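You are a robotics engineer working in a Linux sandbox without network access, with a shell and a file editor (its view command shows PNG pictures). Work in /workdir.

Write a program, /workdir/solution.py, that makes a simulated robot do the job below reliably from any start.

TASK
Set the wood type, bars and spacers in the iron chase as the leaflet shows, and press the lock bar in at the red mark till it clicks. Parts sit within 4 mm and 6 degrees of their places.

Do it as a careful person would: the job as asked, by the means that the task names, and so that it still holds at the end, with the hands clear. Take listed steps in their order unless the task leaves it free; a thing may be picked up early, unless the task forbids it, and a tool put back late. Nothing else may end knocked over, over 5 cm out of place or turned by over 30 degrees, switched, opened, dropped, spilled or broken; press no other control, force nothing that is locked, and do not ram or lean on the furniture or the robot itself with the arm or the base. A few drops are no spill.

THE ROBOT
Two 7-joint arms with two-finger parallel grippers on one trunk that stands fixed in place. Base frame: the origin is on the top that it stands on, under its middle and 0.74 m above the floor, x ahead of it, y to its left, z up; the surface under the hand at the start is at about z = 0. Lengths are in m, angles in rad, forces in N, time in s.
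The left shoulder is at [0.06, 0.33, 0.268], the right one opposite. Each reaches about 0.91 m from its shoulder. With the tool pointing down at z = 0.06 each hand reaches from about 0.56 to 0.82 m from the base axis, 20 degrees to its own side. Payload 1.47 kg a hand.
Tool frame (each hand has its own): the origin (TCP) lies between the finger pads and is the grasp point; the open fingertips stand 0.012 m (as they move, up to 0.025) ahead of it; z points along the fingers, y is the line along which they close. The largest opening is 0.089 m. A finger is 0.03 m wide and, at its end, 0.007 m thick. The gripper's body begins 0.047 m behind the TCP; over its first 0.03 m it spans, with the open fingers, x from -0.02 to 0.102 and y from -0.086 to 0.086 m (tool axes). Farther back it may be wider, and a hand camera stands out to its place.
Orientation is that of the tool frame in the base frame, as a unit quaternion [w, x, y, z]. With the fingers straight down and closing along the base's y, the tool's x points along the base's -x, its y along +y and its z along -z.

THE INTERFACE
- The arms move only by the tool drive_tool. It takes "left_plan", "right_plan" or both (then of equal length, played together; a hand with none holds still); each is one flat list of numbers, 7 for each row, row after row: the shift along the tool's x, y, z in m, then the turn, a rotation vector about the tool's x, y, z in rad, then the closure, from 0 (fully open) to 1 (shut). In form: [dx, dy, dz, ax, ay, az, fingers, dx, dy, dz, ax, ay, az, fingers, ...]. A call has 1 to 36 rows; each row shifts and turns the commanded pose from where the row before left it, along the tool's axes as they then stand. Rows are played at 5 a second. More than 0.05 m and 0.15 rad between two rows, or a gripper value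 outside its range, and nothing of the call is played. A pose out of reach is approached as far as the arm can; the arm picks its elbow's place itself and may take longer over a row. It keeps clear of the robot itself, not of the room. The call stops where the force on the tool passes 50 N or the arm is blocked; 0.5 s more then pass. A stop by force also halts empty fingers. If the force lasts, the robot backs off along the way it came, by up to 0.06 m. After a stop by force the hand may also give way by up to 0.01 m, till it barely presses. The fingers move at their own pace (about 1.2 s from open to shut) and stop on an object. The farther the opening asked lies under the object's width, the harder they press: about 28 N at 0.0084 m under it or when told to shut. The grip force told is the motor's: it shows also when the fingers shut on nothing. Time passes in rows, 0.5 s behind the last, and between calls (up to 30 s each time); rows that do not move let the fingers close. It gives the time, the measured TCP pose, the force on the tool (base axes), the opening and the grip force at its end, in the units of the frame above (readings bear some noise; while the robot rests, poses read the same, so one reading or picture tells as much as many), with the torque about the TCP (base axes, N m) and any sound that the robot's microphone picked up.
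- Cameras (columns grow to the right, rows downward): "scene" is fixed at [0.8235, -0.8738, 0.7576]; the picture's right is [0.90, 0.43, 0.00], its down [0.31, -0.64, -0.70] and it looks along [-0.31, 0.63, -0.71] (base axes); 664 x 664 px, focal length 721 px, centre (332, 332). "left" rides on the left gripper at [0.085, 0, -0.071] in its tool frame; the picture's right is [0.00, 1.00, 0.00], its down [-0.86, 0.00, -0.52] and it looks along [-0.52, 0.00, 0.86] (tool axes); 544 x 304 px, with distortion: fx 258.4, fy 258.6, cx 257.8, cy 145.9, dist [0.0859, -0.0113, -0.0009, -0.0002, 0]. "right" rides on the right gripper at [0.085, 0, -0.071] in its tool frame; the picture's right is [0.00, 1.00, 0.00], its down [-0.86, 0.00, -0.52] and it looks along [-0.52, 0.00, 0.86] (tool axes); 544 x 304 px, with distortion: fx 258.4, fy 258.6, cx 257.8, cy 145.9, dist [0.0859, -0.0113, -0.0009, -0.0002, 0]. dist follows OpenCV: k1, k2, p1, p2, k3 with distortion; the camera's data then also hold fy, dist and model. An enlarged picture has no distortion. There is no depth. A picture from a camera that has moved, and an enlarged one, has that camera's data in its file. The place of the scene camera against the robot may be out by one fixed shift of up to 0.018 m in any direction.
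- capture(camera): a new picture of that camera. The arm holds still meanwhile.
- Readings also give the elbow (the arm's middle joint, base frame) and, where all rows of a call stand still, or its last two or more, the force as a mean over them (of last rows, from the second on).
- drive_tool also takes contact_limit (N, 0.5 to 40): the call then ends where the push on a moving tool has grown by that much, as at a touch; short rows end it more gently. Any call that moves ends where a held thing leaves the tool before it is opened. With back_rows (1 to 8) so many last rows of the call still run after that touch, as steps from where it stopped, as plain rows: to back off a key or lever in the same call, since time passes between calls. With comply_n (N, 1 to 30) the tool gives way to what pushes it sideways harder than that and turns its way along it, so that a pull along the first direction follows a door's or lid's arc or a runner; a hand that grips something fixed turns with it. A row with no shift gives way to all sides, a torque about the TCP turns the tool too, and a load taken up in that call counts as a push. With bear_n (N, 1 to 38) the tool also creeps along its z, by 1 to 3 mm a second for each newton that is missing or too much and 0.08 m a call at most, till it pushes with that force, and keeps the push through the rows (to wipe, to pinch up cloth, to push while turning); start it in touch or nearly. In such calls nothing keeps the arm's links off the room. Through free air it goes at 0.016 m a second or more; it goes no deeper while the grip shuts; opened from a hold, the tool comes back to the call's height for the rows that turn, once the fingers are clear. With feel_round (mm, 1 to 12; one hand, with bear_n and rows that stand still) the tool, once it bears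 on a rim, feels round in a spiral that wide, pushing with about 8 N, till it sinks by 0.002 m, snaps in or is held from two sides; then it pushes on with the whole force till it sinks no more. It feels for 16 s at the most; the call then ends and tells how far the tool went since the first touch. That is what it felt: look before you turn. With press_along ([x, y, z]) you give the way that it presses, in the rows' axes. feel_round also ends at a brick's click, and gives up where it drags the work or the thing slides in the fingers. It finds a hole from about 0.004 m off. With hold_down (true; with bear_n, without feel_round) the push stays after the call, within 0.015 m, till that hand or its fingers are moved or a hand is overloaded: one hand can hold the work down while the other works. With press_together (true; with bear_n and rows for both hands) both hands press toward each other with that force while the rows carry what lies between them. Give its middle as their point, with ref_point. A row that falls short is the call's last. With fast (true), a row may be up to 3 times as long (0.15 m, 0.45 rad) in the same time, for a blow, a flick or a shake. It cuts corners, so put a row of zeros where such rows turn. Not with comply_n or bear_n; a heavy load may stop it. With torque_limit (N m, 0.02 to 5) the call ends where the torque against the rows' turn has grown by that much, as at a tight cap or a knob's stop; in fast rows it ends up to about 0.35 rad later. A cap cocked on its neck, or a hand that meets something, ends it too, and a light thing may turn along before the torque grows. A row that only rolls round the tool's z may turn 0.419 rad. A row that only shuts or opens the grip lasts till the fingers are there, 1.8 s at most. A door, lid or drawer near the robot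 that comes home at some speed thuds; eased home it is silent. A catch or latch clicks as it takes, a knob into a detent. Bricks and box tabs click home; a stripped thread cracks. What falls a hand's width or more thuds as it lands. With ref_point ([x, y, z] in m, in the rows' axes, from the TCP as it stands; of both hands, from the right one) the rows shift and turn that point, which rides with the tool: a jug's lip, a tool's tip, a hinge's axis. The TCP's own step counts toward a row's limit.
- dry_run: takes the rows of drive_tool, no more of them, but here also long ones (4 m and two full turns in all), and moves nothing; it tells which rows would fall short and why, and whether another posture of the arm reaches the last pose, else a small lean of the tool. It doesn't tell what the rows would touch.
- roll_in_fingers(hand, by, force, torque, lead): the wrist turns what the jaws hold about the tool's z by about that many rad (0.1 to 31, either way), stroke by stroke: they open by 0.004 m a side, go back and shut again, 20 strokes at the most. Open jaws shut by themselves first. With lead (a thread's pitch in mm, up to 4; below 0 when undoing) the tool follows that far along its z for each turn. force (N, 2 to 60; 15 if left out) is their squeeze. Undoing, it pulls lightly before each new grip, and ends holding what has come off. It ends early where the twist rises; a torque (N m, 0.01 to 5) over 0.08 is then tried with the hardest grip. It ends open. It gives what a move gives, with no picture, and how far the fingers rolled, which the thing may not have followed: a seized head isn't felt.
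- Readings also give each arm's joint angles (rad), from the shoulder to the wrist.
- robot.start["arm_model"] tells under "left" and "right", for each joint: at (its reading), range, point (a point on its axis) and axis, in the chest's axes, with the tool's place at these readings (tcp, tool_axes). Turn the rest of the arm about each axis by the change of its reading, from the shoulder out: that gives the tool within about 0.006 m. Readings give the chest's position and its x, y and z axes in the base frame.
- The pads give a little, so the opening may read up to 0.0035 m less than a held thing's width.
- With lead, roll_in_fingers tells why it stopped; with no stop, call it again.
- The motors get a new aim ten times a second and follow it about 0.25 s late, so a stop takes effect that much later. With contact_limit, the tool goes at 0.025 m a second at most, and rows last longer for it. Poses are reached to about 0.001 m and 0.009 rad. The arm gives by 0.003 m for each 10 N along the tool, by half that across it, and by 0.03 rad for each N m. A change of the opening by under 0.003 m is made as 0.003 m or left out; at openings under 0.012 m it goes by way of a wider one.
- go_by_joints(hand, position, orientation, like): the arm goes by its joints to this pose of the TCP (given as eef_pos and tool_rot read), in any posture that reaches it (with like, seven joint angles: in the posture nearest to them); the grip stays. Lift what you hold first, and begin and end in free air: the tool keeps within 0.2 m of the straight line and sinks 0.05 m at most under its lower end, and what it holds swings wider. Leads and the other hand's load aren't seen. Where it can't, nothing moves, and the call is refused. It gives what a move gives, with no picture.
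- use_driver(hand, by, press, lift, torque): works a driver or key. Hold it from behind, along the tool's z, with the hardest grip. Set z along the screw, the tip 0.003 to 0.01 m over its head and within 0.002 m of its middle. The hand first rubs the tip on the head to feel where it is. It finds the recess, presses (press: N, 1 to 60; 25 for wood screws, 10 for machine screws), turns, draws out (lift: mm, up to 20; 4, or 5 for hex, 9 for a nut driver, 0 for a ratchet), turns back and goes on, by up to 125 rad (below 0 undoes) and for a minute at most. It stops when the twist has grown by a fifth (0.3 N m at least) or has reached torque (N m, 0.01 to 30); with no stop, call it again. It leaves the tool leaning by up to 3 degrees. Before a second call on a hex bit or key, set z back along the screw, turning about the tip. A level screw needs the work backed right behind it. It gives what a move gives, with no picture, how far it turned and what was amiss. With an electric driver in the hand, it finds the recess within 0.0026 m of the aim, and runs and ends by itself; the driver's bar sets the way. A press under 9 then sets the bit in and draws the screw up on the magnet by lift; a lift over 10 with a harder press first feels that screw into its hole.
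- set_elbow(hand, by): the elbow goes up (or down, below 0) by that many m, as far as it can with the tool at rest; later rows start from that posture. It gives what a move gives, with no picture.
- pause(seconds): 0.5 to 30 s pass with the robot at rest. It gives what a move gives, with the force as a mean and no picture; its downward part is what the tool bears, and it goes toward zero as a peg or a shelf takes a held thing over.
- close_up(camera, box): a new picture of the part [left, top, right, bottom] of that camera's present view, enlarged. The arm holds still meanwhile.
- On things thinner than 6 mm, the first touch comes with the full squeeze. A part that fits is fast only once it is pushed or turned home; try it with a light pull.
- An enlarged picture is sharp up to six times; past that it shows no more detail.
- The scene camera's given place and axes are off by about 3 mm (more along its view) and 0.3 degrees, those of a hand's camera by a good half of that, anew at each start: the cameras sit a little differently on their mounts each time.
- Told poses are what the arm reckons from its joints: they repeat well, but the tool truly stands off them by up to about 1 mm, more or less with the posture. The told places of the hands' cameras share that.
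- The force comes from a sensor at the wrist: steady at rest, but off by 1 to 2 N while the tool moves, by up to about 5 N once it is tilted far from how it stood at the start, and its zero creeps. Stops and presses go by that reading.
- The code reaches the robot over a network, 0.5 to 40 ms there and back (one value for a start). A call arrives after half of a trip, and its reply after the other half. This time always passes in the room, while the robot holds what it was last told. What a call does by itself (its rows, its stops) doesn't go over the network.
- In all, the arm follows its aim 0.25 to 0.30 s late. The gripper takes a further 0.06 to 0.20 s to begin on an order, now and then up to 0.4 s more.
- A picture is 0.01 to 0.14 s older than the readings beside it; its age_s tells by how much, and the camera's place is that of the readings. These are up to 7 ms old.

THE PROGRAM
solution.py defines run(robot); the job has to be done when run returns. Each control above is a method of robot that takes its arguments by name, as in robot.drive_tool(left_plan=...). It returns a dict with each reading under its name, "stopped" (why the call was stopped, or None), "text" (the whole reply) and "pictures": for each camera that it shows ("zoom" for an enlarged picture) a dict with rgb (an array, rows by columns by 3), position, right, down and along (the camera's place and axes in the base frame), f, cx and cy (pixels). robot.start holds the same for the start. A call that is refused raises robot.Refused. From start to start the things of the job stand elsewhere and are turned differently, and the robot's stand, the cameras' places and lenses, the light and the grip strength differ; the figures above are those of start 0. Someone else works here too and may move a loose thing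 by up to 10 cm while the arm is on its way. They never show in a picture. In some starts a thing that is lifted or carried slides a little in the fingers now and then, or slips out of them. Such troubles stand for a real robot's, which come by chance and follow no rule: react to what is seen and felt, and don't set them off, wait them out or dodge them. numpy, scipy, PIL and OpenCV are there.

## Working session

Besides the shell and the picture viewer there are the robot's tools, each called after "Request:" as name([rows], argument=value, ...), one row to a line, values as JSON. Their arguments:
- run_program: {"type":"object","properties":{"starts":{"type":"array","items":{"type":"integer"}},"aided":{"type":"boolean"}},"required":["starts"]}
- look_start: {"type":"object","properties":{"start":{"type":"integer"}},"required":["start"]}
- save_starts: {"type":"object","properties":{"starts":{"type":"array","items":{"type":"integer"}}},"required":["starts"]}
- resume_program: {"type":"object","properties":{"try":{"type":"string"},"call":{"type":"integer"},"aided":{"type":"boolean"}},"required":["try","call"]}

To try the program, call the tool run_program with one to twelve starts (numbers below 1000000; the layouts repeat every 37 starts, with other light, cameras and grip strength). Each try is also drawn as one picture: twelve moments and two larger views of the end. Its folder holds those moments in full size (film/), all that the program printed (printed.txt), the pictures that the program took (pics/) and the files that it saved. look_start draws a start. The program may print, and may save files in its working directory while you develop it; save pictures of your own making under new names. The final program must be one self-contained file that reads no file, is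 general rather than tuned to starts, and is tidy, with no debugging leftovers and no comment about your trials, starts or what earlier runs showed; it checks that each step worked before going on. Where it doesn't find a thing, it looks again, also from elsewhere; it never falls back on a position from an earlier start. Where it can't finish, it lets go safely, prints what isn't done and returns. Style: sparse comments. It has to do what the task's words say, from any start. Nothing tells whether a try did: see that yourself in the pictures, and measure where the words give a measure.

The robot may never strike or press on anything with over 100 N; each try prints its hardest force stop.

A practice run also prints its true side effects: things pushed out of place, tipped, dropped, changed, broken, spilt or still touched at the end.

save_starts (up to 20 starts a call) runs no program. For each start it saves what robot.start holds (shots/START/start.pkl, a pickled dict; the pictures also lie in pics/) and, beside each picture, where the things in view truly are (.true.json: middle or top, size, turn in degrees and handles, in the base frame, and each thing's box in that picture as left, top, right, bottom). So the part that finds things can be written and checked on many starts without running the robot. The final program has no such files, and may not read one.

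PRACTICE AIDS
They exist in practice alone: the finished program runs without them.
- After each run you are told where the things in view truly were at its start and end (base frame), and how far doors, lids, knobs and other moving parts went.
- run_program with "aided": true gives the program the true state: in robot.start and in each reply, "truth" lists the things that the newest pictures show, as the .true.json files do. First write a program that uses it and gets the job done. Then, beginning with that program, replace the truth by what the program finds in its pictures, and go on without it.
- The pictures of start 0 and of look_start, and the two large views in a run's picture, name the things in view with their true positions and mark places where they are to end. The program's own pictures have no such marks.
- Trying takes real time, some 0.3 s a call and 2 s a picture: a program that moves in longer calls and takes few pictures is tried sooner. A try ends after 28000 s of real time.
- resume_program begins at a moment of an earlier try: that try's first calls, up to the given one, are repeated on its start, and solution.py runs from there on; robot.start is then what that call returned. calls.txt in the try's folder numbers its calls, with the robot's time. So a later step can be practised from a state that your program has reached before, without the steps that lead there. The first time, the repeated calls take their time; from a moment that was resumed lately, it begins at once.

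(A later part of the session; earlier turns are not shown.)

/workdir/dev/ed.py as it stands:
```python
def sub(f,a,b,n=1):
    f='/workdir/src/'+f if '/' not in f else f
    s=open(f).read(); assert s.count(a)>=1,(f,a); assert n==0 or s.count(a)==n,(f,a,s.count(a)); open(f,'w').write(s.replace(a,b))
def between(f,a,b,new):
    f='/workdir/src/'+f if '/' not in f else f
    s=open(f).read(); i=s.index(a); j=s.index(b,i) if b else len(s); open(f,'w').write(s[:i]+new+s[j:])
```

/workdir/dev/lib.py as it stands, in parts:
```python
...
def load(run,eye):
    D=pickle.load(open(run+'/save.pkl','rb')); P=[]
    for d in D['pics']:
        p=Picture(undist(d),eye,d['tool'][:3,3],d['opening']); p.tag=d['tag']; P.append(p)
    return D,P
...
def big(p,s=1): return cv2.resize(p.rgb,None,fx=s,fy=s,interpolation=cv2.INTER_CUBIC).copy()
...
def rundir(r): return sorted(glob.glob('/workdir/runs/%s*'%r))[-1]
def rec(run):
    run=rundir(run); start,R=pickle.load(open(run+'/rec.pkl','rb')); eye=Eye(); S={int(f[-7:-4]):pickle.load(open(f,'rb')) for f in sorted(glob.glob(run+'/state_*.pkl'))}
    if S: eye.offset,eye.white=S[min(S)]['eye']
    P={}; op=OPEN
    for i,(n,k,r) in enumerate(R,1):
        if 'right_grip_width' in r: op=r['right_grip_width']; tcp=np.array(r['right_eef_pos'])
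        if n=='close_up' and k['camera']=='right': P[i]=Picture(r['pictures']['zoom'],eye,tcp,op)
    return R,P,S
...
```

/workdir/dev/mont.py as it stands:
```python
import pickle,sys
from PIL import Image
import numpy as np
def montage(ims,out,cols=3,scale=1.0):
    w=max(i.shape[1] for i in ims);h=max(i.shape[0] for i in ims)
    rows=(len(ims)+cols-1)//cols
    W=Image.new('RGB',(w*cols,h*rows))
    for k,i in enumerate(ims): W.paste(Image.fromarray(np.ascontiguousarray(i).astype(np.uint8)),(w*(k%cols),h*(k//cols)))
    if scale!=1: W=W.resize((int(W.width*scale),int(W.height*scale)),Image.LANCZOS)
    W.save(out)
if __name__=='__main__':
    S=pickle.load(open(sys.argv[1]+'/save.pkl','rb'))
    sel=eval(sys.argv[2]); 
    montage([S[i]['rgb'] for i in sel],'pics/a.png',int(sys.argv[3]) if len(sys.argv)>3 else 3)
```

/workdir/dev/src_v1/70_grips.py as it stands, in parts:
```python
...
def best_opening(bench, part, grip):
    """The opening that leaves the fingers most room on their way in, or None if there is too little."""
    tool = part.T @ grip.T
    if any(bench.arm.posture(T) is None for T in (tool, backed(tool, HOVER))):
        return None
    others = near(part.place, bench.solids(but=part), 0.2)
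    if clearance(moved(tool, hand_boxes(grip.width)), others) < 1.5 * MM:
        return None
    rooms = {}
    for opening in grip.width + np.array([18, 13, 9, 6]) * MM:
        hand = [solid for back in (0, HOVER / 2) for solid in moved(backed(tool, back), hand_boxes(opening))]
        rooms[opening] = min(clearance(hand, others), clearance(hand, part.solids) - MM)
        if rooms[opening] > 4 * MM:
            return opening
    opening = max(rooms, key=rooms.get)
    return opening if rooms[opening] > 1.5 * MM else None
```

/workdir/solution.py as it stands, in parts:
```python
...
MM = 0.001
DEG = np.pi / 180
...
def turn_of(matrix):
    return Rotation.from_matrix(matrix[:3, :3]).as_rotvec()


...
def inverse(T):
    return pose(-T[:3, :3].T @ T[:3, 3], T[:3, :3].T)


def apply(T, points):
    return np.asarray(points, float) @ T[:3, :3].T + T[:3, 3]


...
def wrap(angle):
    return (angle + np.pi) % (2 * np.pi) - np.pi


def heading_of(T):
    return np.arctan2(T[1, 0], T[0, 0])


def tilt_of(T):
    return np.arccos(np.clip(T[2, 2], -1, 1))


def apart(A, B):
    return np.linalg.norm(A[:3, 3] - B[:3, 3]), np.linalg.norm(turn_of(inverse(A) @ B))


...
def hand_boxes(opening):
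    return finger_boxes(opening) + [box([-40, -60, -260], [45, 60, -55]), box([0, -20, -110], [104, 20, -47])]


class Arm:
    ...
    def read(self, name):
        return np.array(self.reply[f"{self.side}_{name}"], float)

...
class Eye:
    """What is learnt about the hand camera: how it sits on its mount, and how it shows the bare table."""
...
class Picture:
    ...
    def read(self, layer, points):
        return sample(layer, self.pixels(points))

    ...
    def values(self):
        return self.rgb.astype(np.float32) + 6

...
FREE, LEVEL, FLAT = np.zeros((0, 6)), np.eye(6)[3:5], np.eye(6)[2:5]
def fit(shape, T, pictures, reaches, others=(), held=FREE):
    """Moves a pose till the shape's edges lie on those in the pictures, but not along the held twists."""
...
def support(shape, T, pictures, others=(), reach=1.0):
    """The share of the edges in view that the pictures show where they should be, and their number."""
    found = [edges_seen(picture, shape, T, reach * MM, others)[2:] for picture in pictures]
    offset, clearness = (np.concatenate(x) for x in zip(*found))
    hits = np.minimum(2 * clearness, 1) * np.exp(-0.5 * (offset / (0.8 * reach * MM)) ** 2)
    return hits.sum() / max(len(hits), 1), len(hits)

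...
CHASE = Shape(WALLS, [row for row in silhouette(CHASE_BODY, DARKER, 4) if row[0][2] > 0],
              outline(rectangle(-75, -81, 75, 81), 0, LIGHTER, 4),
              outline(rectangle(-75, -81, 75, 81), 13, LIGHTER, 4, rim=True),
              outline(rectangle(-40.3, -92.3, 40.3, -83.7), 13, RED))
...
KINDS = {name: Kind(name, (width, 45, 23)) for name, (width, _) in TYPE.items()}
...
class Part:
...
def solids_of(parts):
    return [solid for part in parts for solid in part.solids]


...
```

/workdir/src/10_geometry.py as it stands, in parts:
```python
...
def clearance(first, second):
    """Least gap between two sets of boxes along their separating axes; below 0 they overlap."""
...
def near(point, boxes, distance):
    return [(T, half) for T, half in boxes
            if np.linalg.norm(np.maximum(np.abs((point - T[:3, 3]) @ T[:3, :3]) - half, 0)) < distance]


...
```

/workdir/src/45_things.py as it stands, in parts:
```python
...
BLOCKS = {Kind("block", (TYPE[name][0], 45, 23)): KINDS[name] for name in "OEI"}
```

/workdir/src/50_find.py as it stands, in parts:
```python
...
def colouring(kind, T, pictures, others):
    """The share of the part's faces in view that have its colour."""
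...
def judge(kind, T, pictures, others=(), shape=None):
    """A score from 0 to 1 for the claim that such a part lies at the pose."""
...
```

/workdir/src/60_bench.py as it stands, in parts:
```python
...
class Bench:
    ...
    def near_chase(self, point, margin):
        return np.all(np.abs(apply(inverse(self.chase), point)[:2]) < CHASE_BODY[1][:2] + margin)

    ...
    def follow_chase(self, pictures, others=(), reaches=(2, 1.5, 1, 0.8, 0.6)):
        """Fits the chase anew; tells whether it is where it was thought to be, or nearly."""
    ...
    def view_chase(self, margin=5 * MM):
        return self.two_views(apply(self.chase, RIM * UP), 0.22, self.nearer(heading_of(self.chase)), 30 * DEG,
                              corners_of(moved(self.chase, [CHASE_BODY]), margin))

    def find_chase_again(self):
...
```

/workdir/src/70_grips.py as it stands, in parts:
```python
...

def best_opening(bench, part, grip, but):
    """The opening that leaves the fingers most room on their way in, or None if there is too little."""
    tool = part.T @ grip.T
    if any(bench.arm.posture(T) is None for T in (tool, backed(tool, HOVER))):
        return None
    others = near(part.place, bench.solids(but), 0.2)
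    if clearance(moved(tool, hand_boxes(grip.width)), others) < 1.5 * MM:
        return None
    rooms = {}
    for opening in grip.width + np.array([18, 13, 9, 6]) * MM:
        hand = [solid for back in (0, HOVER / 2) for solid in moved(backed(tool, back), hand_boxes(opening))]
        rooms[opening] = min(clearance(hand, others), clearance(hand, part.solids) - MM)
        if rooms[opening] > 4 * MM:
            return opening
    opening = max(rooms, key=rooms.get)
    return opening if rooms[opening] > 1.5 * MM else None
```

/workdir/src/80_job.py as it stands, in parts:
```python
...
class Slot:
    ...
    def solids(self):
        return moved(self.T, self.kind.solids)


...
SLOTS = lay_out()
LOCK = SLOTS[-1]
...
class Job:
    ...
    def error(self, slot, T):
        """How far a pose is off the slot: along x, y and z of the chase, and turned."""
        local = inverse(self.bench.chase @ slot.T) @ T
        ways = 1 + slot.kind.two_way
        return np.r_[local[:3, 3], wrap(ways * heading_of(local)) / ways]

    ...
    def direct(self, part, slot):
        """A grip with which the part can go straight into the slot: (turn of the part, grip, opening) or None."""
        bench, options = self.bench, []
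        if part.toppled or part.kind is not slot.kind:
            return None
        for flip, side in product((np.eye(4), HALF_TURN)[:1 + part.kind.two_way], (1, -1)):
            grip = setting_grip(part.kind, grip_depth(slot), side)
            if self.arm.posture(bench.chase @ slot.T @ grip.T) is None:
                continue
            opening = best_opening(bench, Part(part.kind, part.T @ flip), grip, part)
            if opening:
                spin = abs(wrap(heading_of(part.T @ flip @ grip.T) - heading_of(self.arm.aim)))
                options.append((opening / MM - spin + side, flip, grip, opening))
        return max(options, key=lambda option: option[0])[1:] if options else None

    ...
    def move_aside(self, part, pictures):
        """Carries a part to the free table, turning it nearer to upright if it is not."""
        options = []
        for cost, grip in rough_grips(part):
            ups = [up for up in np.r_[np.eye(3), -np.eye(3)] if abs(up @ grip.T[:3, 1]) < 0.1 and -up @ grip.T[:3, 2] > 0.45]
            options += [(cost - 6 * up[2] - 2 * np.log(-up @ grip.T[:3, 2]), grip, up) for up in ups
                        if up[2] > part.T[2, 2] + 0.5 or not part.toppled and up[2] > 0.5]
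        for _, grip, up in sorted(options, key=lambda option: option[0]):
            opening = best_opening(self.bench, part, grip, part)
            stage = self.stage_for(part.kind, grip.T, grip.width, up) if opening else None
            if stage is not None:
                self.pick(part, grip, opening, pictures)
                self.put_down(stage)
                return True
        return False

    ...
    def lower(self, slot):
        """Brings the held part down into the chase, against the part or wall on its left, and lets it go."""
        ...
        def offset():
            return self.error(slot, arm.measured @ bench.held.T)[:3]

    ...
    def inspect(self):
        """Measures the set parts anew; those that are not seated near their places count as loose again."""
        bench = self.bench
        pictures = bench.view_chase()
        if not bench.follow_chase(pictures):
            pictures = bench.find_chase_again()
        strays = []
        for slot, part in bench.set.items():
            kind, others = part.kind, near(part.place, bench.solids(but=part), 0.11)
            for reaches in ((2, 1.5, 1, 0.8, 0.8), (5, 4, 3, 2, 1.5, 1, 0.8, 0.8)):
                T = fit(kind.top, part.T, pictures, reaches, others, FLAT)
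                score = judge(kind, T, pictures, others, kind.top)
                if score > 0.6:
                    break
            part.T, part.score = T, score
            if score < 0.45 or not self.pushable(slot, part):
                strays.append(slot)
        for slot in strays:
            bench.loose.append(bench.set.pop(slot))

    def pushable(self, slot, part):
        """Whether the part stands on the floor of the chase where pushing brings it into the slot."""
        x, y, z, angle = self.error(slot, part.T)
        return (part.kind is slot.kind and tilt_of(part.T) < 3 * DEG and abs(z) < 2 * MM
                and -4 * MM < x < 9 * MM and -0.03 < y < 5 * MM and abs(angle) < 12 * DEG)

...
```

```bash
cd /workdir/dev; python3 - <<'EOF'
from ed import *
sub('70_grips.py','def best_opening(bench, part, grip, but):','def best_opening(bench, part, tool, width):')
sub('70_grips.py','    tool = part.T @ grip.T\n    if any','    if any')
sub('70_grips.py','bench.solids(but), 0.2)','bench.solids(but=part), 0.2)')
sub('70_grips.py','hand_boxes(grip.width)), others','hand_boxes(width)), others')
sub('70_grips.py','for opening in grip.width + np','for opening in width + np')
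f='80_job.py'
sub(f,'''            opening = best_opening(bench, Part(part.kind, part.T @ flip), grip, part)
            if opening:
                spin = abs(wrap(heading_of(part.T @ flip @ grip.T) - heading_of(self.arm.aim)))
''','''            tool = part.T @ flip @ grip.T
            if opening := best_opening(bench, part, tool, grip.width):
                spin = abs(wrap(heading_of(tool) - heading_of(self.arm.aim)))
''')
sub(f,'best_opening(self.bench, part, grip, part)','best_opening(self.bench, part, part.T @ grip.T, grip.width)')
sub(f,'T = fit(kind.top, part.T, pictures, reaches, others, FLAT)','T = fit(kind.top, part.T, pictures, reaches, others, LEVEL if slot is LOCK else FLAT)')
sub(f,'abs(z) < 2 * MM\n','abs(z) < (7 if slot is LOCK else 2) * MM\n')
EOF
cat > hook.py <<'EOF'


# ================= dev hook
import pickle, traceback, time, base64
np.set_printoptions(precision=1, suppress=True, linewidth=220)
LOG = open('log.txt', 'w'); REC = []; JOB = [None]; STATES = {}; LOOKS = []
def log(*a): print(*a, file=LOG, flush=True)
class Spy:
    def __init__(s, robot): s.r = robot; s.start = robot.start; s.Refused = robot.Refused; s.n = 0; s.truth = None
    def __getattr__(s, name):
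        def call(**k):
            try: r = getattr(s.r, name)(**k)
            except s.Refused as e: log('      REFUSED', name, str(e)[:200]); s.n += 1; REC.append((name, k, {})); raise
            s.n += 1
            REC.append((name, k, r))
            if name == 'close_up': s.truth = r.get('truth')
            else:
                extra = ' '.join('%s=%s' % (x[:4], v) for x, v in k.items() if 'plan' not in x and x not in ('position', 'orientation', 'like', 'hand'))
                snd = [l for l in r['text'].split('\n') if 'heard' in l.lower()]
                if r.get('stopped') or snd or name != 'drive_tool' or 'bear_n' in k: log('      #%d' % s.n, name[:5], extra, (r.get('stopped') or '').split(';')[0].replace('(right hand): the force on the tool changed by as much as was asked', 'touch').replace('stopped in ', ''), snd or '', r.get('right_contact_force'))
            return r
        return call
def rel(T, C):
    L = inverse(C) @ T
    return '%s %s' % (L[:3, 3] * 1e3, turn_of(L) / DEG)
def wrapm(cls, name, after=None, before=None):
    f = getattr(cls, name)
    def g(self, *a, **k):
        if before: before(self, *a, **k)
        try: r = f(self, *a, **k)
        except Trouble as e:
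            if not getattr(e, 'seen', 0): log('   #%d %s TROUBLE %s' % (JOB[0].robot.n, name, e))
            e.seen = 1; raise
        if after: after(self, r, *a, **k)
        return r
    setattr(cls, name, g)
def N(): return '#%d' % JOB[0].robot.n
def parts_text(b, parts): return ' '.join('%s(%.0f,%.0f,%.0f t%.0f %.2f)' % (p.kind.name, *(apply(inverse(b.room), p.place) * 1e3), tilt_of(p.T) / DEG, p.score) for p in parts)
def true_of(part):
    T = [t for t in JOB[0].robot.truth or [] if t['name'].endswith({'lock': 'lock bar', 'bar': 'furniture bar', 'block': ''}.get(part.kind.name, ' ' + part.kind.name.lower()))]
    if not T: return ''
    t = min(T, key=lambda t: np.linalg.norm(t['centre'] - part.place))
    return 'TRUE-EST %s yaw %.0f tilt %s' % (JOB[0].bench.chase[:3, :3].T @ (t['centre'] - part.place) * 1e3, wrap(2 * (t['yaw'] * DEG - heading_of(part.T))) / 2 / DEG, t.get('tilt'))
def a_chase(b, r): log(N(), 'chase', b.chase[:3, 3] * 1e3, '%.2f' % (heading_of(b.chase) / DEG), 'eye', b.eye.offset[:3, 3] * 1e3, turn_of(b.eye.offset) / DEG)
wrapm(Bench, 'find_chase', a_chase); wrapm(Bench, 'find_chase_again', a_chase)
def a_look(b, pics, target, heading, distance=0.22, lean=0):
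    LOOKS.append(dict(n=JOB[0].robot.n, count=len(pics), target=target, distance=distance, chase=b.chase, room=b.room, set=[(SLOTS.index(s), p.T) for s, p in b.set.items()]))
wrapm(Bench, 'look', a_look)
wrapm(Bench, 'look_round', lambda b, r, place, spin=0: log(N(), 'round', apply(inverse(b.room), place) * 1e3, len(b.loose), parts_text(b, b.loose) if JOB[0].tries else ''))
def a_follow(b, r, P, others=()):
    sc = support(CHASE, b.chase, P, solids_of([*b.loose, *b.set.values()]) + list(others))
    if not r or sc[0] < 0.7 or apart(b.chase, b.room)[0] > 1.5 * MM: log('  ', N(), 'follow', r, rel(b.chase, b.room), '%.2f %d' % sc)
wrapm(Bench, 'follow_chase', a_follow)
wrapm(Job, 'work', before=lambda j: log(N(), 'survey', len(j.bench.loose), parts_text(j.bench, j.bench.loose)))
wrapm(Job, 'seek', lambda j, r, slot: log(N(), 't=%.0f' % j.arm.reply['clock'], 'SLOT', SLOTS.index(slot), parts_text(j.bench, [r[0]]), 'loose', len(j.bench.loose), true_of(r[0])))
def a_pick(j, r, part, grip, opening, pics): log('  ', N(), 'picked', part.kind.name, 'open %.0f width %.1f read %.1f' % (opening * 1e3, grip.width * 1e3, j.arm.opening * 1e3), 'lean %.0f' % (180 - tilt_of(j.arm.aim) / DEG), true_of(part)); j.hold0 = j.bench.held.T.copy()
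wrapm(Job, 'pick', a_pick)
def a_held(j, p):
    h = j.bench.held
    log('  ', N(), 'held', rel(h.T, j.hold0), '%.2f' % h.score, true_of(Part(h.kind, p.tool @ j.hold0)))
wrapm(Job, 'see_held', a_held)
wrapm(Bench, 'feel_floor', lambda b, r: log(N(), 'floor', r))
wrapm(Job, 'release', lambda j, r: log('  ', N(), 'released', rel(r.T, j.bench.chase @ (next(s for s in SLOTS if s not in j.bench.set).T if j.bench.near_chase(r.place, 0) else np.eye(4)))))
wrapm(Job, 'push', lambda j, r, slot, toward: log('  ', N(), 'pushed', SLOTS.index(slot), 'left' if toward else 'back', j.error(slot, j.bench.set[slot].T)[:2] * 1e3, 'opening %.0f' % (j.arm.opening * 1e3)))
def a_inspect(j, r):
    b = j.bench; L = list(b.set.items()); full = len(L) == 16 or len(L) != j.before
    E = {s: j.error(s, p.T) for s, p in L}
    log('  ', N(), 'inspect %d/%d' % (len(L), j.before), ' '.join('%s(%.1f,%.1f,%.1f|%.2f)' % (p.kind.name[:2], *(E[s][:2] * 1e3), E[s][3] / DEG, p.score) for s, p in L if full or s is L[-1][0] or p.score < .65 or np.hypot(*E[s][:2]) > 2.5 * MM or abs(E[s][3]) > 2.5 * DEG), true_of(L[-1][1]) if L else '', ('STRAY ' + parts_text(b, b.loose[len(L) - j.before:])) if len(L) != j.before else '')
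wrapm(Job, 'inspect', a_inspect, lambda j: setattr(j, 'before', len(j.bench.set)))
def kkey(k): return k.name if k.name != 'block' else 'block' + BLOCKS[k].name
ALLK = {kkey(k): k for k in [*KINDS.values(), *BLOCKS]}
def save(j):
    b = j.bench
    STATES[j.robot.n] = dict(chase=b.chase, room=b.room, loose=[(kkey(p.kind), p.T, p.score) for p in b.loose], set=[(SLOTS.index(s), p.T) for s, p in b.set.items()], eye=(b.eye.offset, b.eye.white), aim=j.arm.aim, asked=j.arm.asked)
wrapm(Job, 'step', before=save)
for _n in ('lower', 'put_down', 'move_aside', 'press', 'fill', 'leave'): wrapm(Job, _n)
wrapm(Job, 'recover', lambda j, r: log(N(), 'recovered'))
_init = Job.__init__
def _i(self, robot):
    JOB[0] = self; _init(self, robot)
    if RESUME:
        s, b = RESUME['state'], self.bench
        b.chase, b.room = s['chase'], s.get('room', s['chase']); b.eye.offset, b.eye.white = s['eye']; self.arm.aim, self.arm.asked = s['aim'], s['asked']
        b.loose = [Part(ALLK[n], T, sc) for n, T, sc in s['loose']]; b.set = {SLOTS[i]: Part(SLOTS[i].kind, T) for i, T in s['set']}
        self.park_other_hand = b.find_chase = lambda: None
        def work():
            del b.look_round
            if 'meddle' in globals(): meddle(self)
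            Job.work(self)
        b.look_round = lambda *a: None; self.work = work
Job.__init__ = _i
_run = run
def run(robot):
    spy = Spy(robot); t = time.time()
    if RESUME: spy.start = {**RESUME['start'], **RESUME['reply']}; spy.n = RESUME['n']
    first = spy.n
    try: _run(spy)
    except Exception: log(traceback.format_exc()); print(traceback.format_exc()[-300:])
    finally:
        log('real %.0f s' % (time.time() - t))
        pickle.dump(dict(start=spy.start, rec=REC, first=first, states=STATES, looks=LOOKS), open('rec.pkl', 'wb'))
EOF
cat > build.py <<'EOF'
#!/usr/bin/env python3
"""build.py [final | RUN CALL [meddle.py]]"""
import sys,glob,pickle,base64,py_compile
s=''.join(open(f).read() for f in sorted(glob.glob('/workdir/src/*.py')))
a=sys.argv[1:]
if a[:1]!=['final']:
    s+=open('/workdir/dev/hook.py').read()
    if a:
        run=sorted(glob.glob('/workdir/runs/%s*'%a[0]))[-1]; n=int(a[1]); D=pickle.load(open(run+'/rec.pkl','rb'))
        if isinstance(D,tuple): D=dict(start=D[0],rec=D[1],first=0,states={n:pickle.load(open(run+'/state_%03d.pkl'%n,'rb'))})
        if n not in D['states']: print(list(D['states'])); sys.exit(1)
        start=dict(D['start']); start['pictures']={'right':{k:(v[...,:1]*0 if k=='rgb' else v) for k,v in start['pictures']['right'].items()}}; start.pop('truth',None)
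        moves=[r for _,_,r in D['rec'][:n-D['first']] if 'right_eef_pos' in r]
        reply={k:v for k,v in (moves[-1] if moves else {}).items() if k not in ('pictures','truth','arm_model')}
        import zlib
        blob=base64.b64encode(zlib.compress(pickle.dumps(dict(start=start,reply=reply,n=n,state=D['states'][n])))).decode()
        s+='import zlib\nRESUME = pickle.loads(zlib.decompress(base64.b64decode(%r)))\n'%blob
        if a[2:]: s+=open(a[2]).read()
    else: s+='RESUME = None\n'
open('/workdir/solution.py','w').write(s); py_compile.compile('/workdir/solution.py',doraise=True); print(s.count('\n'),'lines')
EOF
chmod +x build.py; rm build.sh; python3 - <<'EOF'
from ed import *
between('/workdir/dev/lib.py','def rec(run)','def wire','''def rec(run):
    run=rundir(run); D=pickle.load(open(run+'/rec.pkl','rb')); eye=Eye()
    if isinstance(D,tuple): D=dict(start=D[0],rec=D[1],first=0,looks=[],states={int(f[-7:-4]):pickle.load(open(f,'rb')) for f in sorted(glob.glob(run+'/state_*.pkl'))})
    S=D['states']; R=dict(enumerate(D['rec'],D['first']+1))
    if S: eye.offset,eye.white=S[min(S)]['eye']
    P={}; op=D['start']['right_grip_width']; tcp=np.array(D['start']['right_eef_pos'])
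    for i,(n,k,r) in R.items():
        if 'right_grip_width' in r: op=r['right_grip_width']; tcp=np.array(r['right_eef_pos'])
        if n=='close_up' and k['camera']=='right' and r: P[i]=Picture(r['pictures']['zoom'],eye,tcp,op); P[i].truth=r.get('truth')
    return R,P,S,D
class Rob: pass
def kkey(k): return k.name if k.name != 'block' else 'block' + BLOCKS[k].name
ALLK = {kkey(k): k for k in [*KINDS.values(), *BLOCKS]}
def job_at(D,n):
    r=Rob(); r.start=D['start']; j=Job(r); b=j.bench; s=D['states'][max(k for k in D['states'] if k<=n)]
    b.chase,b.room=s['chase'],s.get('room',s['chase']); b.eye.offset,b.eye.white=s['eye']; j.arm.aim=s['aim']
    b.loose=[Part(ALLK[k],T,sc) for k,T,sc in s['loose']]; b.set={SLOTS[i]:Part(SLOTS[i].kind,T) for i,T in s['set']}
    return j
def show(ims,cols=2,name='o'):
    h=max(i.shape[0] for i in ims); w=max(i.shape[1] for i in ims); rows=-(-len(ims)//cols); out=np.zeros((rows*h,cols*w,3),np.uint8)
    for k,i in enumerate(ims): out[k//cols*h:k//cols*h+i.shape[0],k%cols*w:k%cols*w+i.shape[1]]=i
    cv2.imwrite('/workdir/dev/%s.png'%name,out[...,::-1])
''')
EOF
./build.py 013_start1 498
```

```text
1694 lines
```

Request:
resume_program(try="013_start1", call=498, aided=true)

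```text
start 1: the program ran to its end; ended at 832 s after 16 calls; force stops 0; side effects: none; picture: runs/014_start1/film.png
truly, at the start (base frame, m): furniture bar middle [0.366, -0.214, 0.018], turned -45.0 degrees; blank spacer middle [0.745, -0.387, 0.018], turned -47.0 degrees; poster letter o middle [0.841, -0.483, 0.021], turned -53.0 degrees; poster letter p middle [0.464, -0.215, 0.021], turned -45.0 degrees; poster letter e middle [0.375, -0.042, 0.021], turned 91.0 degrees; poster letter n middle [0.815, -0.541, 0.021], turned -152.0 degrees; blank spacer middle [0.738, -0.489, 0.018], turned -39.0 degrees; furniture bar middle [0.692, -0.539, 0.018], turned -45.0 degrees; poster letter s middle [0.497, -0.121, 0.021], turned 171.0 degrees; poster letter t middle [0.69, -0.441, 0.021], turned -45.0 degrees; poster letter u middle [0.441, -0.083, 0.021], turned 176.0 degrees; poster letter d middle [0.793, -0.435, 0.021], turned -42.0 degrees; poster letter i middle [0.392, -0.133, 0.021], turned -59.0 degrees; poster letter o middle [0.416, -0.167, 0.021], turned -45.0 degrees; furniture bar middle [0.32, -0.269, 0.018], turned -77.0 degrees; lock bar middle [0.648, -0.628, 0.018], turned -67.0 degrees
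truly, at the end (base frame, m): furniture bar middle [0.563, -0.342, 0.023], turned -45.0 degrees; blank spacer middle [0.54, -0.275, 0.023], turned -45.0 degrees; poster letter o middle [0.499, -0.321, 0.026], turned -45.0 degrees; poster letter p middle [0.593, -0.328, 0.026], turned -45.0 degrees; poster letter e middle [0.574, -0.31, 0.026], turned -45.0 degrees; poster letter n middle [0.557, -0.292, 0.026], turned 135.0 degrees; blank spacer middle [0.63, -0.365, 0.023], turned -45.0 degrees; furniture bar middle [0.606, -0.299, 0.023], turned -45.0 degrees; poster letter s middle [0.584, -0.406, 0.026], turned -45.0 degrees; poster letter t middle [0.565, -0.387, 0.026], turned -45.0 degrees; poster letter u middle [0.547, -0.369, 0.026], turned -45.0 degrees; poster letter d middle [0.528, -0.35, 0.026], turned -45.0 degrees; poster letter i middle [0.513, -0.335, 0.026], turned -45.0 degrees; poster letter o middle [0.612, -0.348, 0.026], turned 135.0 degrees; furniture bar middle [0.52, -0.385, 0.023], turned 135.0 degrees; lock bar middle [0.506, -0.399, 0.025], turned -45.0 degrees
The forme is set and the lock bar has clicked.
```

```bash
cd /workdir; cat runs/014_start1/log.txt | cut -c1-700; cat > dev/t7.py <<'EOF'
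from lib import *
R,P,S,D=rec('014_start1'); print(list(P)); k=sorted(P)[-2:]
show([big(P[i],1.5) for i in k],2)
print(P[k[0]].truth[:2])
EOF
cd dev; python3 t7.py
```

```text
#498 survey 2 spacer(-89,142,29 t4 0.70) I(-0,-22,29 t18 0.53)
   #502 inspect 16/16 ba(-0.2,0.8,-0.1|0.96) sp(-0.9,1.0,0.1|0.96) N(-0.9,0.9,0.0|0.95) E(-1.1,1.0,-0.1|0.95) P(-0.8,0.8,-0.0|0.95) O(-0.1,0.8,-0.6|0.89) sp(0.4,0.9,-0.1|1.00) ba(-0.2,1.5,-0.2|0.52) O(-0.1,1.9,-0.3|0.95) I(-0.5,1.6,-0.1|0.98) D(-0.7,1.8,0.1|0.98) U(-1.0,1.7,-0.0|0.49) T(-1.4,1.6,0.1|0.95) S(-1.2,1.6,-0.2|0.89) ba(-0.0,0.2,0.1|0.64) lo(-0.2,0.1,0.0|0.88) TRUE-EST [-0.4 -0.6 -1. ] yaw -0 tilt 0 
      #505 drive cont=4.0 row 20 touch  [0.4, 0.4, 1.4]
      #506 drive bear=10   [-2.2, 1.4, 9.4]
      #507 drive bear=18   [-6.7, 2.1, 18.0]
      #508 drive bear=25  ['heard: snap'] [-10.8, 2.1, 23.5]
   #513 inspect 16/16 ba(-0.4,0.7,-0.1|0.94) sp(-0.7,0.8,0.0|0.95) N(-0.9,0.8,-0.0|0.94) E(-1.0,0.8,-0.0|0.93) P(-0.9,0.7,-0.0|0.94) O(-0.2,0.8,-0.7|0.89) sp(0.4,0.8,-0.1|0.98) ba(-0.1,1.4,-0.0|0.53) O(-0.2,1.9,-0.5|0.93) I(-0.5,1.7,-0.0|0.98) D(-0.8,1.8,-0.0|0.97) U(-1.1,1.7,-0.2|0.50) T(-1.3,1.5,0.0|0.93) S(-1.3,1.6,-0.2|0.88) ba(0.4,0.9,0.0|0.52) lo(-0.2,0.1,-0.1|0.89) TRUE-EST [ 0.1  0.1 -1.4] yaw -0 tilt 0 
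real 28 s
[500, 502, 511, 513]
[{'name': 'furniture bar', 'centre': [0.563, -0.342, 0.023], 'size': [0.148, 0.016, 0.017], 'yaw': -45.0, 'tilt': 0, 'foot_top_z': [0.014, 0.031]}, {'name': 'blank spacer', 'centre': [0.54, -0.275, 0.023], 'size': [0.021, 0.045, 0.017], 'yaw': -45.0, 'tilt': 0, 'foot_top_z': [0.014, 0.031]}]
```

View /workdir/dev/o.png

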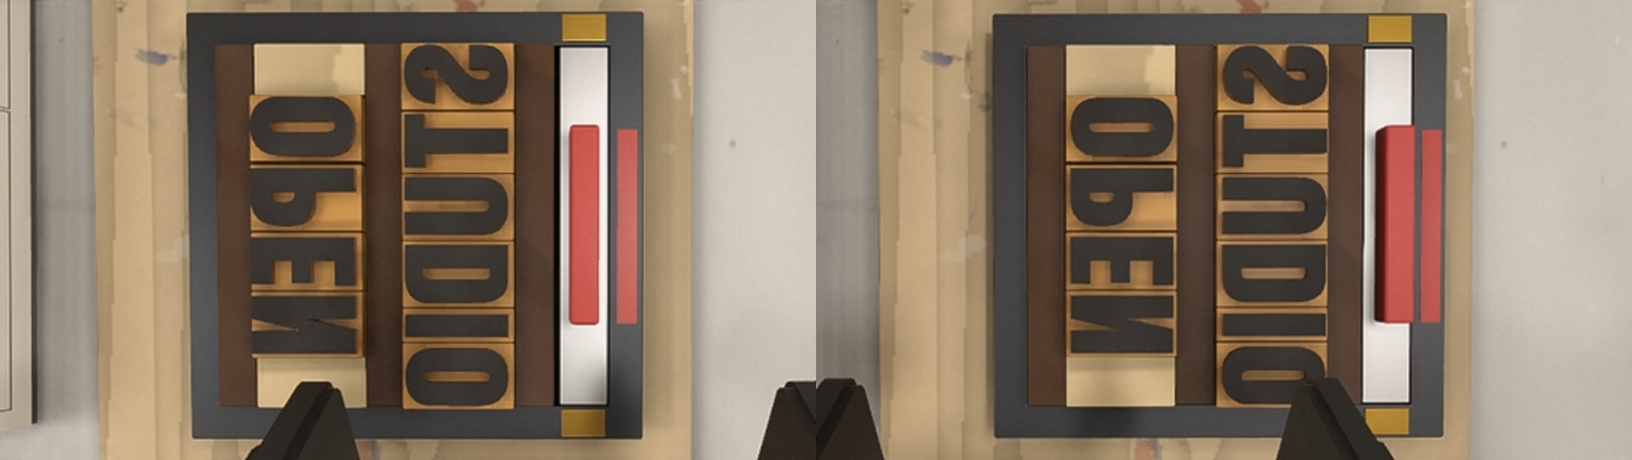

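```bash
cd /workdir/dev; python3 - <<'EOF'
from ed import *
f='80_job.py'
between(f,'        strays = []\n','    def pushable','''        for slot, part in list(bench.set.items()):
            kind, others = part.kind, near(part.place, bench.fixed + solids_of(bench.set.values()), 0.11)
            others = [solid for solid in others if clearance([solid], part.solids) > -8 * MM]
            for reaches in ((2, 1.5, 1, 0.8, 0.8), (5, 4, 3, 2, 1.5, 1, 0.8, 0.8)):
                T = fit(kind.top, part.T, pictures, reaches, others, LEVEL if slot is LOCK else FLAT)
                part.score = judge(kind, T, pictures, others, kind.top)
                if part.score > 0.65:
                    part.T = T
                    break
            else:
                # Neighbours hide the edges of the lower parts.
                hemmed_in = slot is not list(bench.set)[-1] and colouring(kind, part.T, pictures, others) > 0.6
                if not hemmed_in:
                    part.T = T
                    if part.score < 0.45:
                        bench.loose.append(bench.set.pop(slot))
                        continue
            if not self.pushable(slot, part):
                bench.loose.append(bench.set.pop(slot))

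''')
EOF
python3 - <<'EOF'
from ed import *
f='80_job.py'
between(f,'    def inspect(self)','    def pushable','''    def inspect(self):
        """Measures the set parts anew; those that are not seated near their places count as loose again."""
        bench = self.bench
        pictures = bench.view_chase()
        if not bench.follow_chase(pictures):
            pictures = bench.find_chase_again()
        for slot, part in list(bench.set.items()):
            if not (self.seen_in(slot, pictures) and self.pushable(slot, part)):
                bench.loose.append(bench.set.pop(slot))

    def seen_in(self, slot, pictures):
        """Fits a set part to the pictures; tells whether they show it."""
        bench = self.bench
        kind, part = slot.kind, bench.set[slot]
        others = near(part.place, bench.fixed + solids_of(x for x in bench.set.values() if x is not part), 0.11)
        for reaches in ((2, 1.5, 1, 0.8, 0.8), (5, 4, 3, 2, 1.5, 1, 0.8, 0.8)):
            T = fit(kind.top, part.T, pictures, reaches, others, LEVEL if slot is LOCK else FLAT)
            part.score = judge(kind, T, pictures, others, kind.top)
            if part.score > 0.65:
                break
            # Later parts hide the edges of the low ones, whose colour then has to do.
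            if slot is not list(bench.set)[-1] and colouring(kind, part.T, pictures, others) > 0.6:
                return True
        part.T = T
        return part.score > 0.45

''')
EOF
./build.py
```

```text
1699 lines
```

Request:
run_program(starts=[16,8,0,12], aided=true)

```text
start 16: the program ran to its end; ended at 916 s after 568 calls; force stops 0; side effects: none; picture: runs/015_start16/film.png
truly, at the start (base frame, m): furniture bar middle [0.296, -0.214, 0.018], turned -45.0 degrees; blank spacer middle [0.663, -0.363, 0.018], turned -136.0 degrees; poster letter o middle [0.827, -0.493, 0.021], turned -58.0 degrees; poster letter p middle [0.404, -0.231, 0.021], turned -99.0 degrees; poster letter n middle [0.775, -0.56, 0.021], turned -17.0 degrees; blank spacer middle [0.668, -0.489, 0.018], turned -39.0 degrees; furniture bar middle [0.621, -0.539, 0.018], turned -45.0 degrees; poster letter s middle [0.47, -0.182, 0.021], turned 116.0 degrees; poster letter t middle [0.592, -0.439, 0.021], turned -110.0 degrees; poster letter u middle [0.225, -0.023, 0.013], turned 173.0 degrees; poster letter d middle [0.717, -0.443, 0.021], turned 159.0 degrees; poster letter i middle [0.235, -0.108, 0.021], turned 40.0 degrees; poster letter o middle [0.357, -0.177, 0.021], turned -101.0 degrees; furniture bar middle [0.257, -0.285, 0.018], turned -60.0 degrees; lock bar middle [0.585, -0.575, 0.02], turned -45.0 degrees; iron chase middle [0.484, -0.35, 0.019], turned -45.0 degrees
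truly, at the end (base frame, m): furniture bar middle [0.493, -0.342, 0.023], turned -45.0 degrees; blank spacer middle [0.469, -0.275, 0.023], turned 135.0 degrees; poster letter o middle [0.428, -0.32, 0.026], turned 135.0 degrees; poster letter p middle [0.522, -0.328, 0.026], turned -45.0 degrees; poster letter e middle [0.505, -0.311, 0.026], turned -45.0 degrees; poster letter n middle [0.487, -0.293, 0.026], turned -45.0 degrees; blank spacer middle [0.559, -0.365, 0.023], turned -45.0 degrees; furniture bar middle [0.536, -0.299, 0.023], turned -45.0 degrees; poster letter s middle [0.513, -0.405, 0.026], turned -45.0 degrees; poster letter t middle [0.494, -0.387, 0.026], turned -45.0 degrees; poster letter u middle [0.476, -0.369, 0.026], turned -45.0 degrees; poster letter d middle [0.457, -0.349, 0.026], turned -45.0 degrees; poster letter i middle [0.442, -0.335, 0.026], turned -45.0 degrees; poster letter o middle [0.541, -0.348, 0.026], turned -45.0 degrees; furniture bar middle [0.449, -0.385, 0.023], turned -45.0 degrees; lock bar middle [0.435, -0.4, 0.025], turned -45.0 degrees
The forme is set and the lock bar has clicked.

start 8: the program ran to its end; ended at 938 s after 561 calls; force stops 0; side effects: none; picture: runs/015_start8/film.png
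truly, at the start (base frame, m): furniture bar middle [0.331, -0.178, 0.018], turned -45.0 degrees; blank spacer middle [0.711, -0.324, 0.018], turned -133.0 degrees; poster letter o middle [0.892, -0.466, 0.019], turned 109.0 degrees; poster letter p middle [0.462, -0.191, 0.021], turned 149.0 degrees; poster letter e middle [0.385, -0.054, 0.021], turned 127.0 degrees; poster letter n middle [0.852, -0.546, 0.019], turned 88.0 degrees; blank spacer middle [0.701, -0.474, 0.018], turned -35.0 degrees; furniture bar middle [0.656, -0.503, 0.018], turned -45.0 degrees; poster letter s middle [0.534, -0.153, 0.021], turned 41.0 degrees; poster letter t middle [0.651, -0.383, 0.021], turned -98.0 degrees; poster letter u middle [0.449, -0.124, 0.021], turned -145.0 degrees; poster letter d middle [0.757, -0.4, 0.021], turned -42.0 degrees; poster letter i middle [0.31, -0.081, 0.021], turned 52.0 degrees; poster letter o middle [0.38, -0.132, 0.021], turned -45.0 degrees; furniture bar middle [0.295, -0.214, 0.018], turned -45.0 degrees; lock bar middle [0.661, -0.63, 0.02], turned -64.0 degrees
truly, at the end (base frame, m): furniture bar middle [0.528, -0.307, 0.023], turned 135.0 degrees; blank spacer middle [0.504, -0.24, 0.023], turned -45.0 degrees; poster letter o middle [0.463, -0.285, 0.026], turned -45.0 degrees; poster letter p middle [0.558, -0.293, 0.026], turned -45.0 degrees; poster letter e middle [0.54, -0.275, 0.026], turned -45.0 degrees; poster letter n middle [0.522, -0.257, 0.026], turned 135.0 degrees; blank spacer middle [0.594, -0.329, 0.023], turned 135.0 degrees; furniture bar middle [0.571, -0.263, 0.023], turned -45.0 degrees; poster letter s middle [0.548, -0.37, 0.026], turned -45.0 degrees; poster letter t middle [0.53, -0.351, 0.026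], turned -45.0 degrees; poster letter u middle [0.511, -0.333, 0.026], turned -45.0 degrees; poster letter d middle [0.492, -0.314, 0.026], turned -45.0 degrees; poster letter i middle [0.478, -0.299, 0.026], turned -45.0 degrees; poster letter o middle [0.577, -0.312, 0.026], turned 135.0 degrees; furniture bar middle [0.485, -0.35, 0.023], turned 135.0 degrees; lock bar middle [0.47, -0.364, 0.025], turned -45.0 degrees
The forme is set and the lock bar has clicked.

start 0: the program ran to its end; ended at 989 s after 624 calls; force stops 0; side effects: none; picture: runs/015_start0/film.png
truly, at the start (base frame, m): furniture bar middle [0.331, -0.178, 0.018], turned -45.0 degrees; blank spacer middle [0.696, -0.371, 0.018], turned -145.0 degrees; poster letter o middle [0.811, -0.46, 0.021], turned -123.0 degrees; poster letter p middle [0.442, -0.162, 0.021], turned 179.0 degrees; poster letter e middle [0.375, -0.059, 0.021], turned -102.0 degrees; poster letter n middle [0.769, -0.525, 0.021], turned -48.0 degrees; blank spacer middle [0.703, -0.454, 0.018], turned -39.0 degrees; furniture bar middle [0.656, -0.503, 0.018], turned -45.0 degrees; poster letter s middle [0.506, -0.129, 0.021], turned 88.0 degrees; poster letter t middle [0.645, -0.423, 0.021], turned 84.0 degrees; poster letter u middle [0.435, -0.077, 0.021], turned -41.0 degrees; poster letter d middle [0.757, -0.4, 0.021], turned -42.0 degrees; poster letter i middle [0.298, -0.034, 0.021], turned 137.0 degrees; poster letter o middle [0.368, -0.139, 0.021], turned -168.0 degrees; furniture bar middle [0.315, -0.244, 0.018], turned 131.0 degrees; lock bar middle [0.608, -0.553, 0.02], turned -62.0 degrees
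truly, at the end (base frame, m): furniture bar middle [0.484, -0.35, 0.023], turned -45.0 degrees; blank spacer middle [0.504, -0.24, 0.023], turned -45.0 degrees; poster letter o middle [0.463, -0.285, 0.026], turned 135.0 degrees; poster letter p middle [0.557, -0.293, 0.026], turned -45.0 degrees; poster letter e middle [0.539, -0.275, 0.026], turned -45.0 degrees; poster letter n middle [0.521, -0.257, 0.026], turned -45.0 degrees; blank spacer middle [0.594, -0.329, 0.023], turned -45.0 degrees; furniture bar middle [0.527, -0.307, 0.023], turned -45.0 degrees; poster letter s middle [0.548, -0.37, 0.026], turned -45.0 degrees; poster letter t middle [0.529, -0.352, 0.026], turned -45.0 degrees; poster letter u middle [0.511, -0.333, 0.026], turned -45.0 degrees; poster letter d middle [0.492, -0.314, 0.026], turned -45.0 degrees; poster letter i middle [0.477, -0.3, 0.026], turned 135.0 degrees; poster letter o middle [0.576, -0.312, 0.026], turned -45.0 degrees; furniture bar middle [0.571, -0.263, 0.023], turned 135.0 degrees; lock bar middle [0.47, -0.364, 0.025], turned -45.0 degrees
The forme is set and the lock bar has clicked.

start 12: the program ran to its end; ended at 593 s after 378 calls; force stops 0; side effects: none; picture: runs/015_start12/film.png
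truly, at the start (base frame, m): furniture bar middle [0.331, -0.178, 0.018], turned -45.0 degrees; blank spacer middle [0.709, -0.351, 0.018], turned -47.0 degrees; poster letter o middle [0.888, -0.461, 0.019], turned -40.0 degrees; poster letter p middle [0.429, -0.18, 0.021], turned -45.0 degrees; poster letter e middle [0.387, -0.029, 0.021], turned -47.0 degrees; poster letter n middle [0.769, -0.583, 0.021], turned -3.0 degrees; blank spacer middle [0.703, -0.47, 0.018], turned -1.0 degrees; furniture bar middle [0.656, -0.503, 0.018], turned -45.0 degrees; poster letter s middle [0.483, -0.125, 0.021], turned -47.0 degrees; poster letter t middle [0.643, -0.374, 0.021], turned -40.0 degrees; poster letter u middle [0.41, -0.089, 0.021], turned -130.0 degrees; poster letter d middle [0.757, -0.4, 0.021], turned -42.0 degrees; poster letter i middle [0.32, -0.045, 0.021], turned 156.0 degrees; poster letter o middle [0.352, -0.127, 0.021], turned -150.0 degrees; furniture bar middle [0.295, -0.214, 0.018], turned -45.0 degrees; lock bar middle [0.602, -0.562, 0.02], turned 97.0 degrees
truly, at the end (base frame, m): furniture bar middle [0.527, -0.307, 0.023], turned 135.0 degrees; blank spacer middle [0.504, -0.24, 0.023], turned -45.0 degrees; poster letter o middle [0.888, -0.461, 0.019], turned -40.0 degrees; poster letter p middle [0.557, -0.293, 0.026], turned -44.0 degrees; poster letter e middle [0.539, -0.275, 0.026], turned -44.0 degrees; poster letter n middle [0.521, -0.257, 0.026], turned 136.0 degrees; blank spacer middle [0.594, -0.33, 0.023], turned -45.0 degrees; furniture bar middle [0.571, -0.263, 0.023], turned -45.0 degrees; poster letter s middle [0.483, -0.125, 0.021], turned -47.0 degrees; poster letter t middle [0.643, -0.374, 0.021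], turned -40.0 degrees; poster letter u middle [0.41, -0.089, 0.021], turned -130.0 degrees; poster letter d middle [0.757, -0.4, 0.021], turned -42.0 degrees; poster letter i middle [0.32, -0.045, 0.021], turned 156.0 degrees; poster letter o middle [0.576, -0.312, 0.026], turned 135.0 degrees; furniture bar middle [0.295, -0.214, 0.018], turned -45.0 degrees; lock bar middle [0.602, -0.562, 0.02], turned 97.0 degrees
Stopped: a step failed again and again.
Not done: the O (part 9) is not in its place; the I (part 10) is not in its place; the D (part 11) is not in its place; the U (part 12) is not in its place; the T (part 13) is not in its place; the S (part 14) is not in its place; the bar (part 15) is not in its place; the lock (part 16) is not in its place; the lock bar has not clicked.
```

```bash
cd /workdir; for s in 16 8 0; do echo "== $s"; grep -E "TROUBLE|STRAY|heard|REFUSED|real|follow|round.*\] [0-9]+ .|pushed [0-9]+ left|Trace" runs/015_start$s/log.txt | cut -c1-200; done; echo == 12; grep -E "survey" runs/015_start12/log.txt | cut -c1-600;  grep -A14 -m1 "SLOT 8" runs/015_start12/log.txt | cut -c1-220
```

```text
== 16
   #354 pushed 9 left [-1.4  0.2] opening 0
      #562 drive bear=32  ['heard: snap'] [-14.0, 2.7, 31.0]
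real 928 s
== 8
   #381 pushed 10 left [-0.8  0.1] opening 0
   #483 lower TROUBLE the bar has slid in the fingers
      #555 drive bear=18  ['heard: snap'] [-7.9, -0.7, 17.7]
real 927 s
== 0
   #49 pick TROUBLE the bar slipped from the fingers
#54 round [-194.6  -95.3    0. ] 16 bar(230,-37,4 t0 0.79) O(309,103,7 t0 0.73) N(325,27,7 t0 0.69) lock(231,-106,6 t0 0.77) D(228,108,7 t0 0.84) T(165,12,7 t0 0.82) spacer(228,31,3 t0 0.83) spacer(16
   #66 follow True [ 0.1 -0.8  0. ] [-0.   0.   0.3] 0.68 183
   #138 lower TROUBLE the N has slid in the fingers
   #338 pick TROUBLE the O is no longer where it was
#344 round [297.8 100.1   0.1] 9 S(-140,121,7 t0 0.87) I(-355,42,7 t0 0.76) bar(-230,-37,4 t0 0.82) U(-228,108,7 t0 0.84) spacer(-195,130,6 t90 0.71) lock(231,-106,6 t0 0.80) T(165,12,7 t0 0.82) D(227
   #404 pushed 9 left [-0.9  0.9] opening 0
   #513 follow True [-1.1 -0.2  0.1] [-0.   0.   0.4] 0.58 97
   #546 lower TROUBLE the bar met something in the chase
      #618 drive bear=25  ['heard: snap'] [-11.2, 0.8, 24.4]
real 999 s
== 12
#40 survey 16 bar(230,-37,4 t0 0.80) N(366,-13,7 t0 0.74) O(364,156,6 t21 0.90) lock(233,-118,6 t0 0.81) D(228,109,7 t0 0.81) T(129,45,7 t0 0.82) spacer(160,108,4 t0 0.82) spacer(239,20,4 t0 0.80) bar(-230,-88,4 t0 0.86) bar(-230,-37,4 t0 0.84) P(-160,31,7 t0 0.85) S(-160,109,7 t0 0.83) O(-251,15,7 t0 0.79) U(-237,83,7 t0 0.77) E(-296,109,7 t0 0.84) I(-333,50,7 t0 0.87)
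#281 t=465 SLOT 8 O(364,157,5 t17 0.91) loose 10 TRUE-EST [-0.4 -0.5 -0. ] yaw 0 tilt 20
   #281 fill TROUBLE the O cannot be taken
      #284 go_by    [0.3, -0.4, 0.1]
#287 round [337.9 170.7   0.1] 10 T(129,45,7 t0 0.82) spacer(125,150,44 t100 0.87) S(-160,109,7 t0 0.81) bar(-230,-88,3 t0 0.88) I(-333,50,7 t0 0.80) lock(232,-118,6 t0 0.75) I(125,170,22 t6 0.47) U(-237,83,7 t0 0.78) D(
#287 recovered
#291 t=479 SLOT 8 O(364,157,6 t19 0.89) loose 10 TRUE-EST [-0.7 -0.6 -1.2] yaw -0 tilt 20
   #291 fill TROUBLE the O cannot be taken
#295 round [323.4 181.2   0.1] 10 T(129,45,7 t0 0.82) spacer(125,150,44 t100 0.87) S(-160,109,7 t0 0.81) bar(-230,-88,3 t0 0.88) I(-333,50,7 t0 0.80) lock(232,-118,6 t0 0.75) I(125,170,22 t6 0.47) U(-237,83,7 t0 0.78) D(
#295 recovered
#300 t=491 SLOT 8 O(364,157,4 t16 0.90) loose 10 TRUE-EST [-0.7 -0.5  0.4] yaw -0 tilt 20
   #300 fill TROUBLE the O cannot be taken
#305 round [323.6 180.7   0.1] 10 T(129,45,7 t0 0.82) spacer(125,150,44 t100 0.87) S(-160,109,7 t0 0.81) bar(-230,-88,3 t0 0.88) I(-333,50,7 t0 0.80) lock(232,-118,6 t0 0.75) I(125,170,22 t6 0.47) U(-237,83,7 t0 0.78) D(
#305 recovered
#309 t=502 SLOT 8 O(364,157,4 t15 0.90) loose 10 TRUE-EST [-0.8 -0.5  0.1] yaw -0 tilt 20
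   #309 fill TROUBLE the O cannot be taken
```

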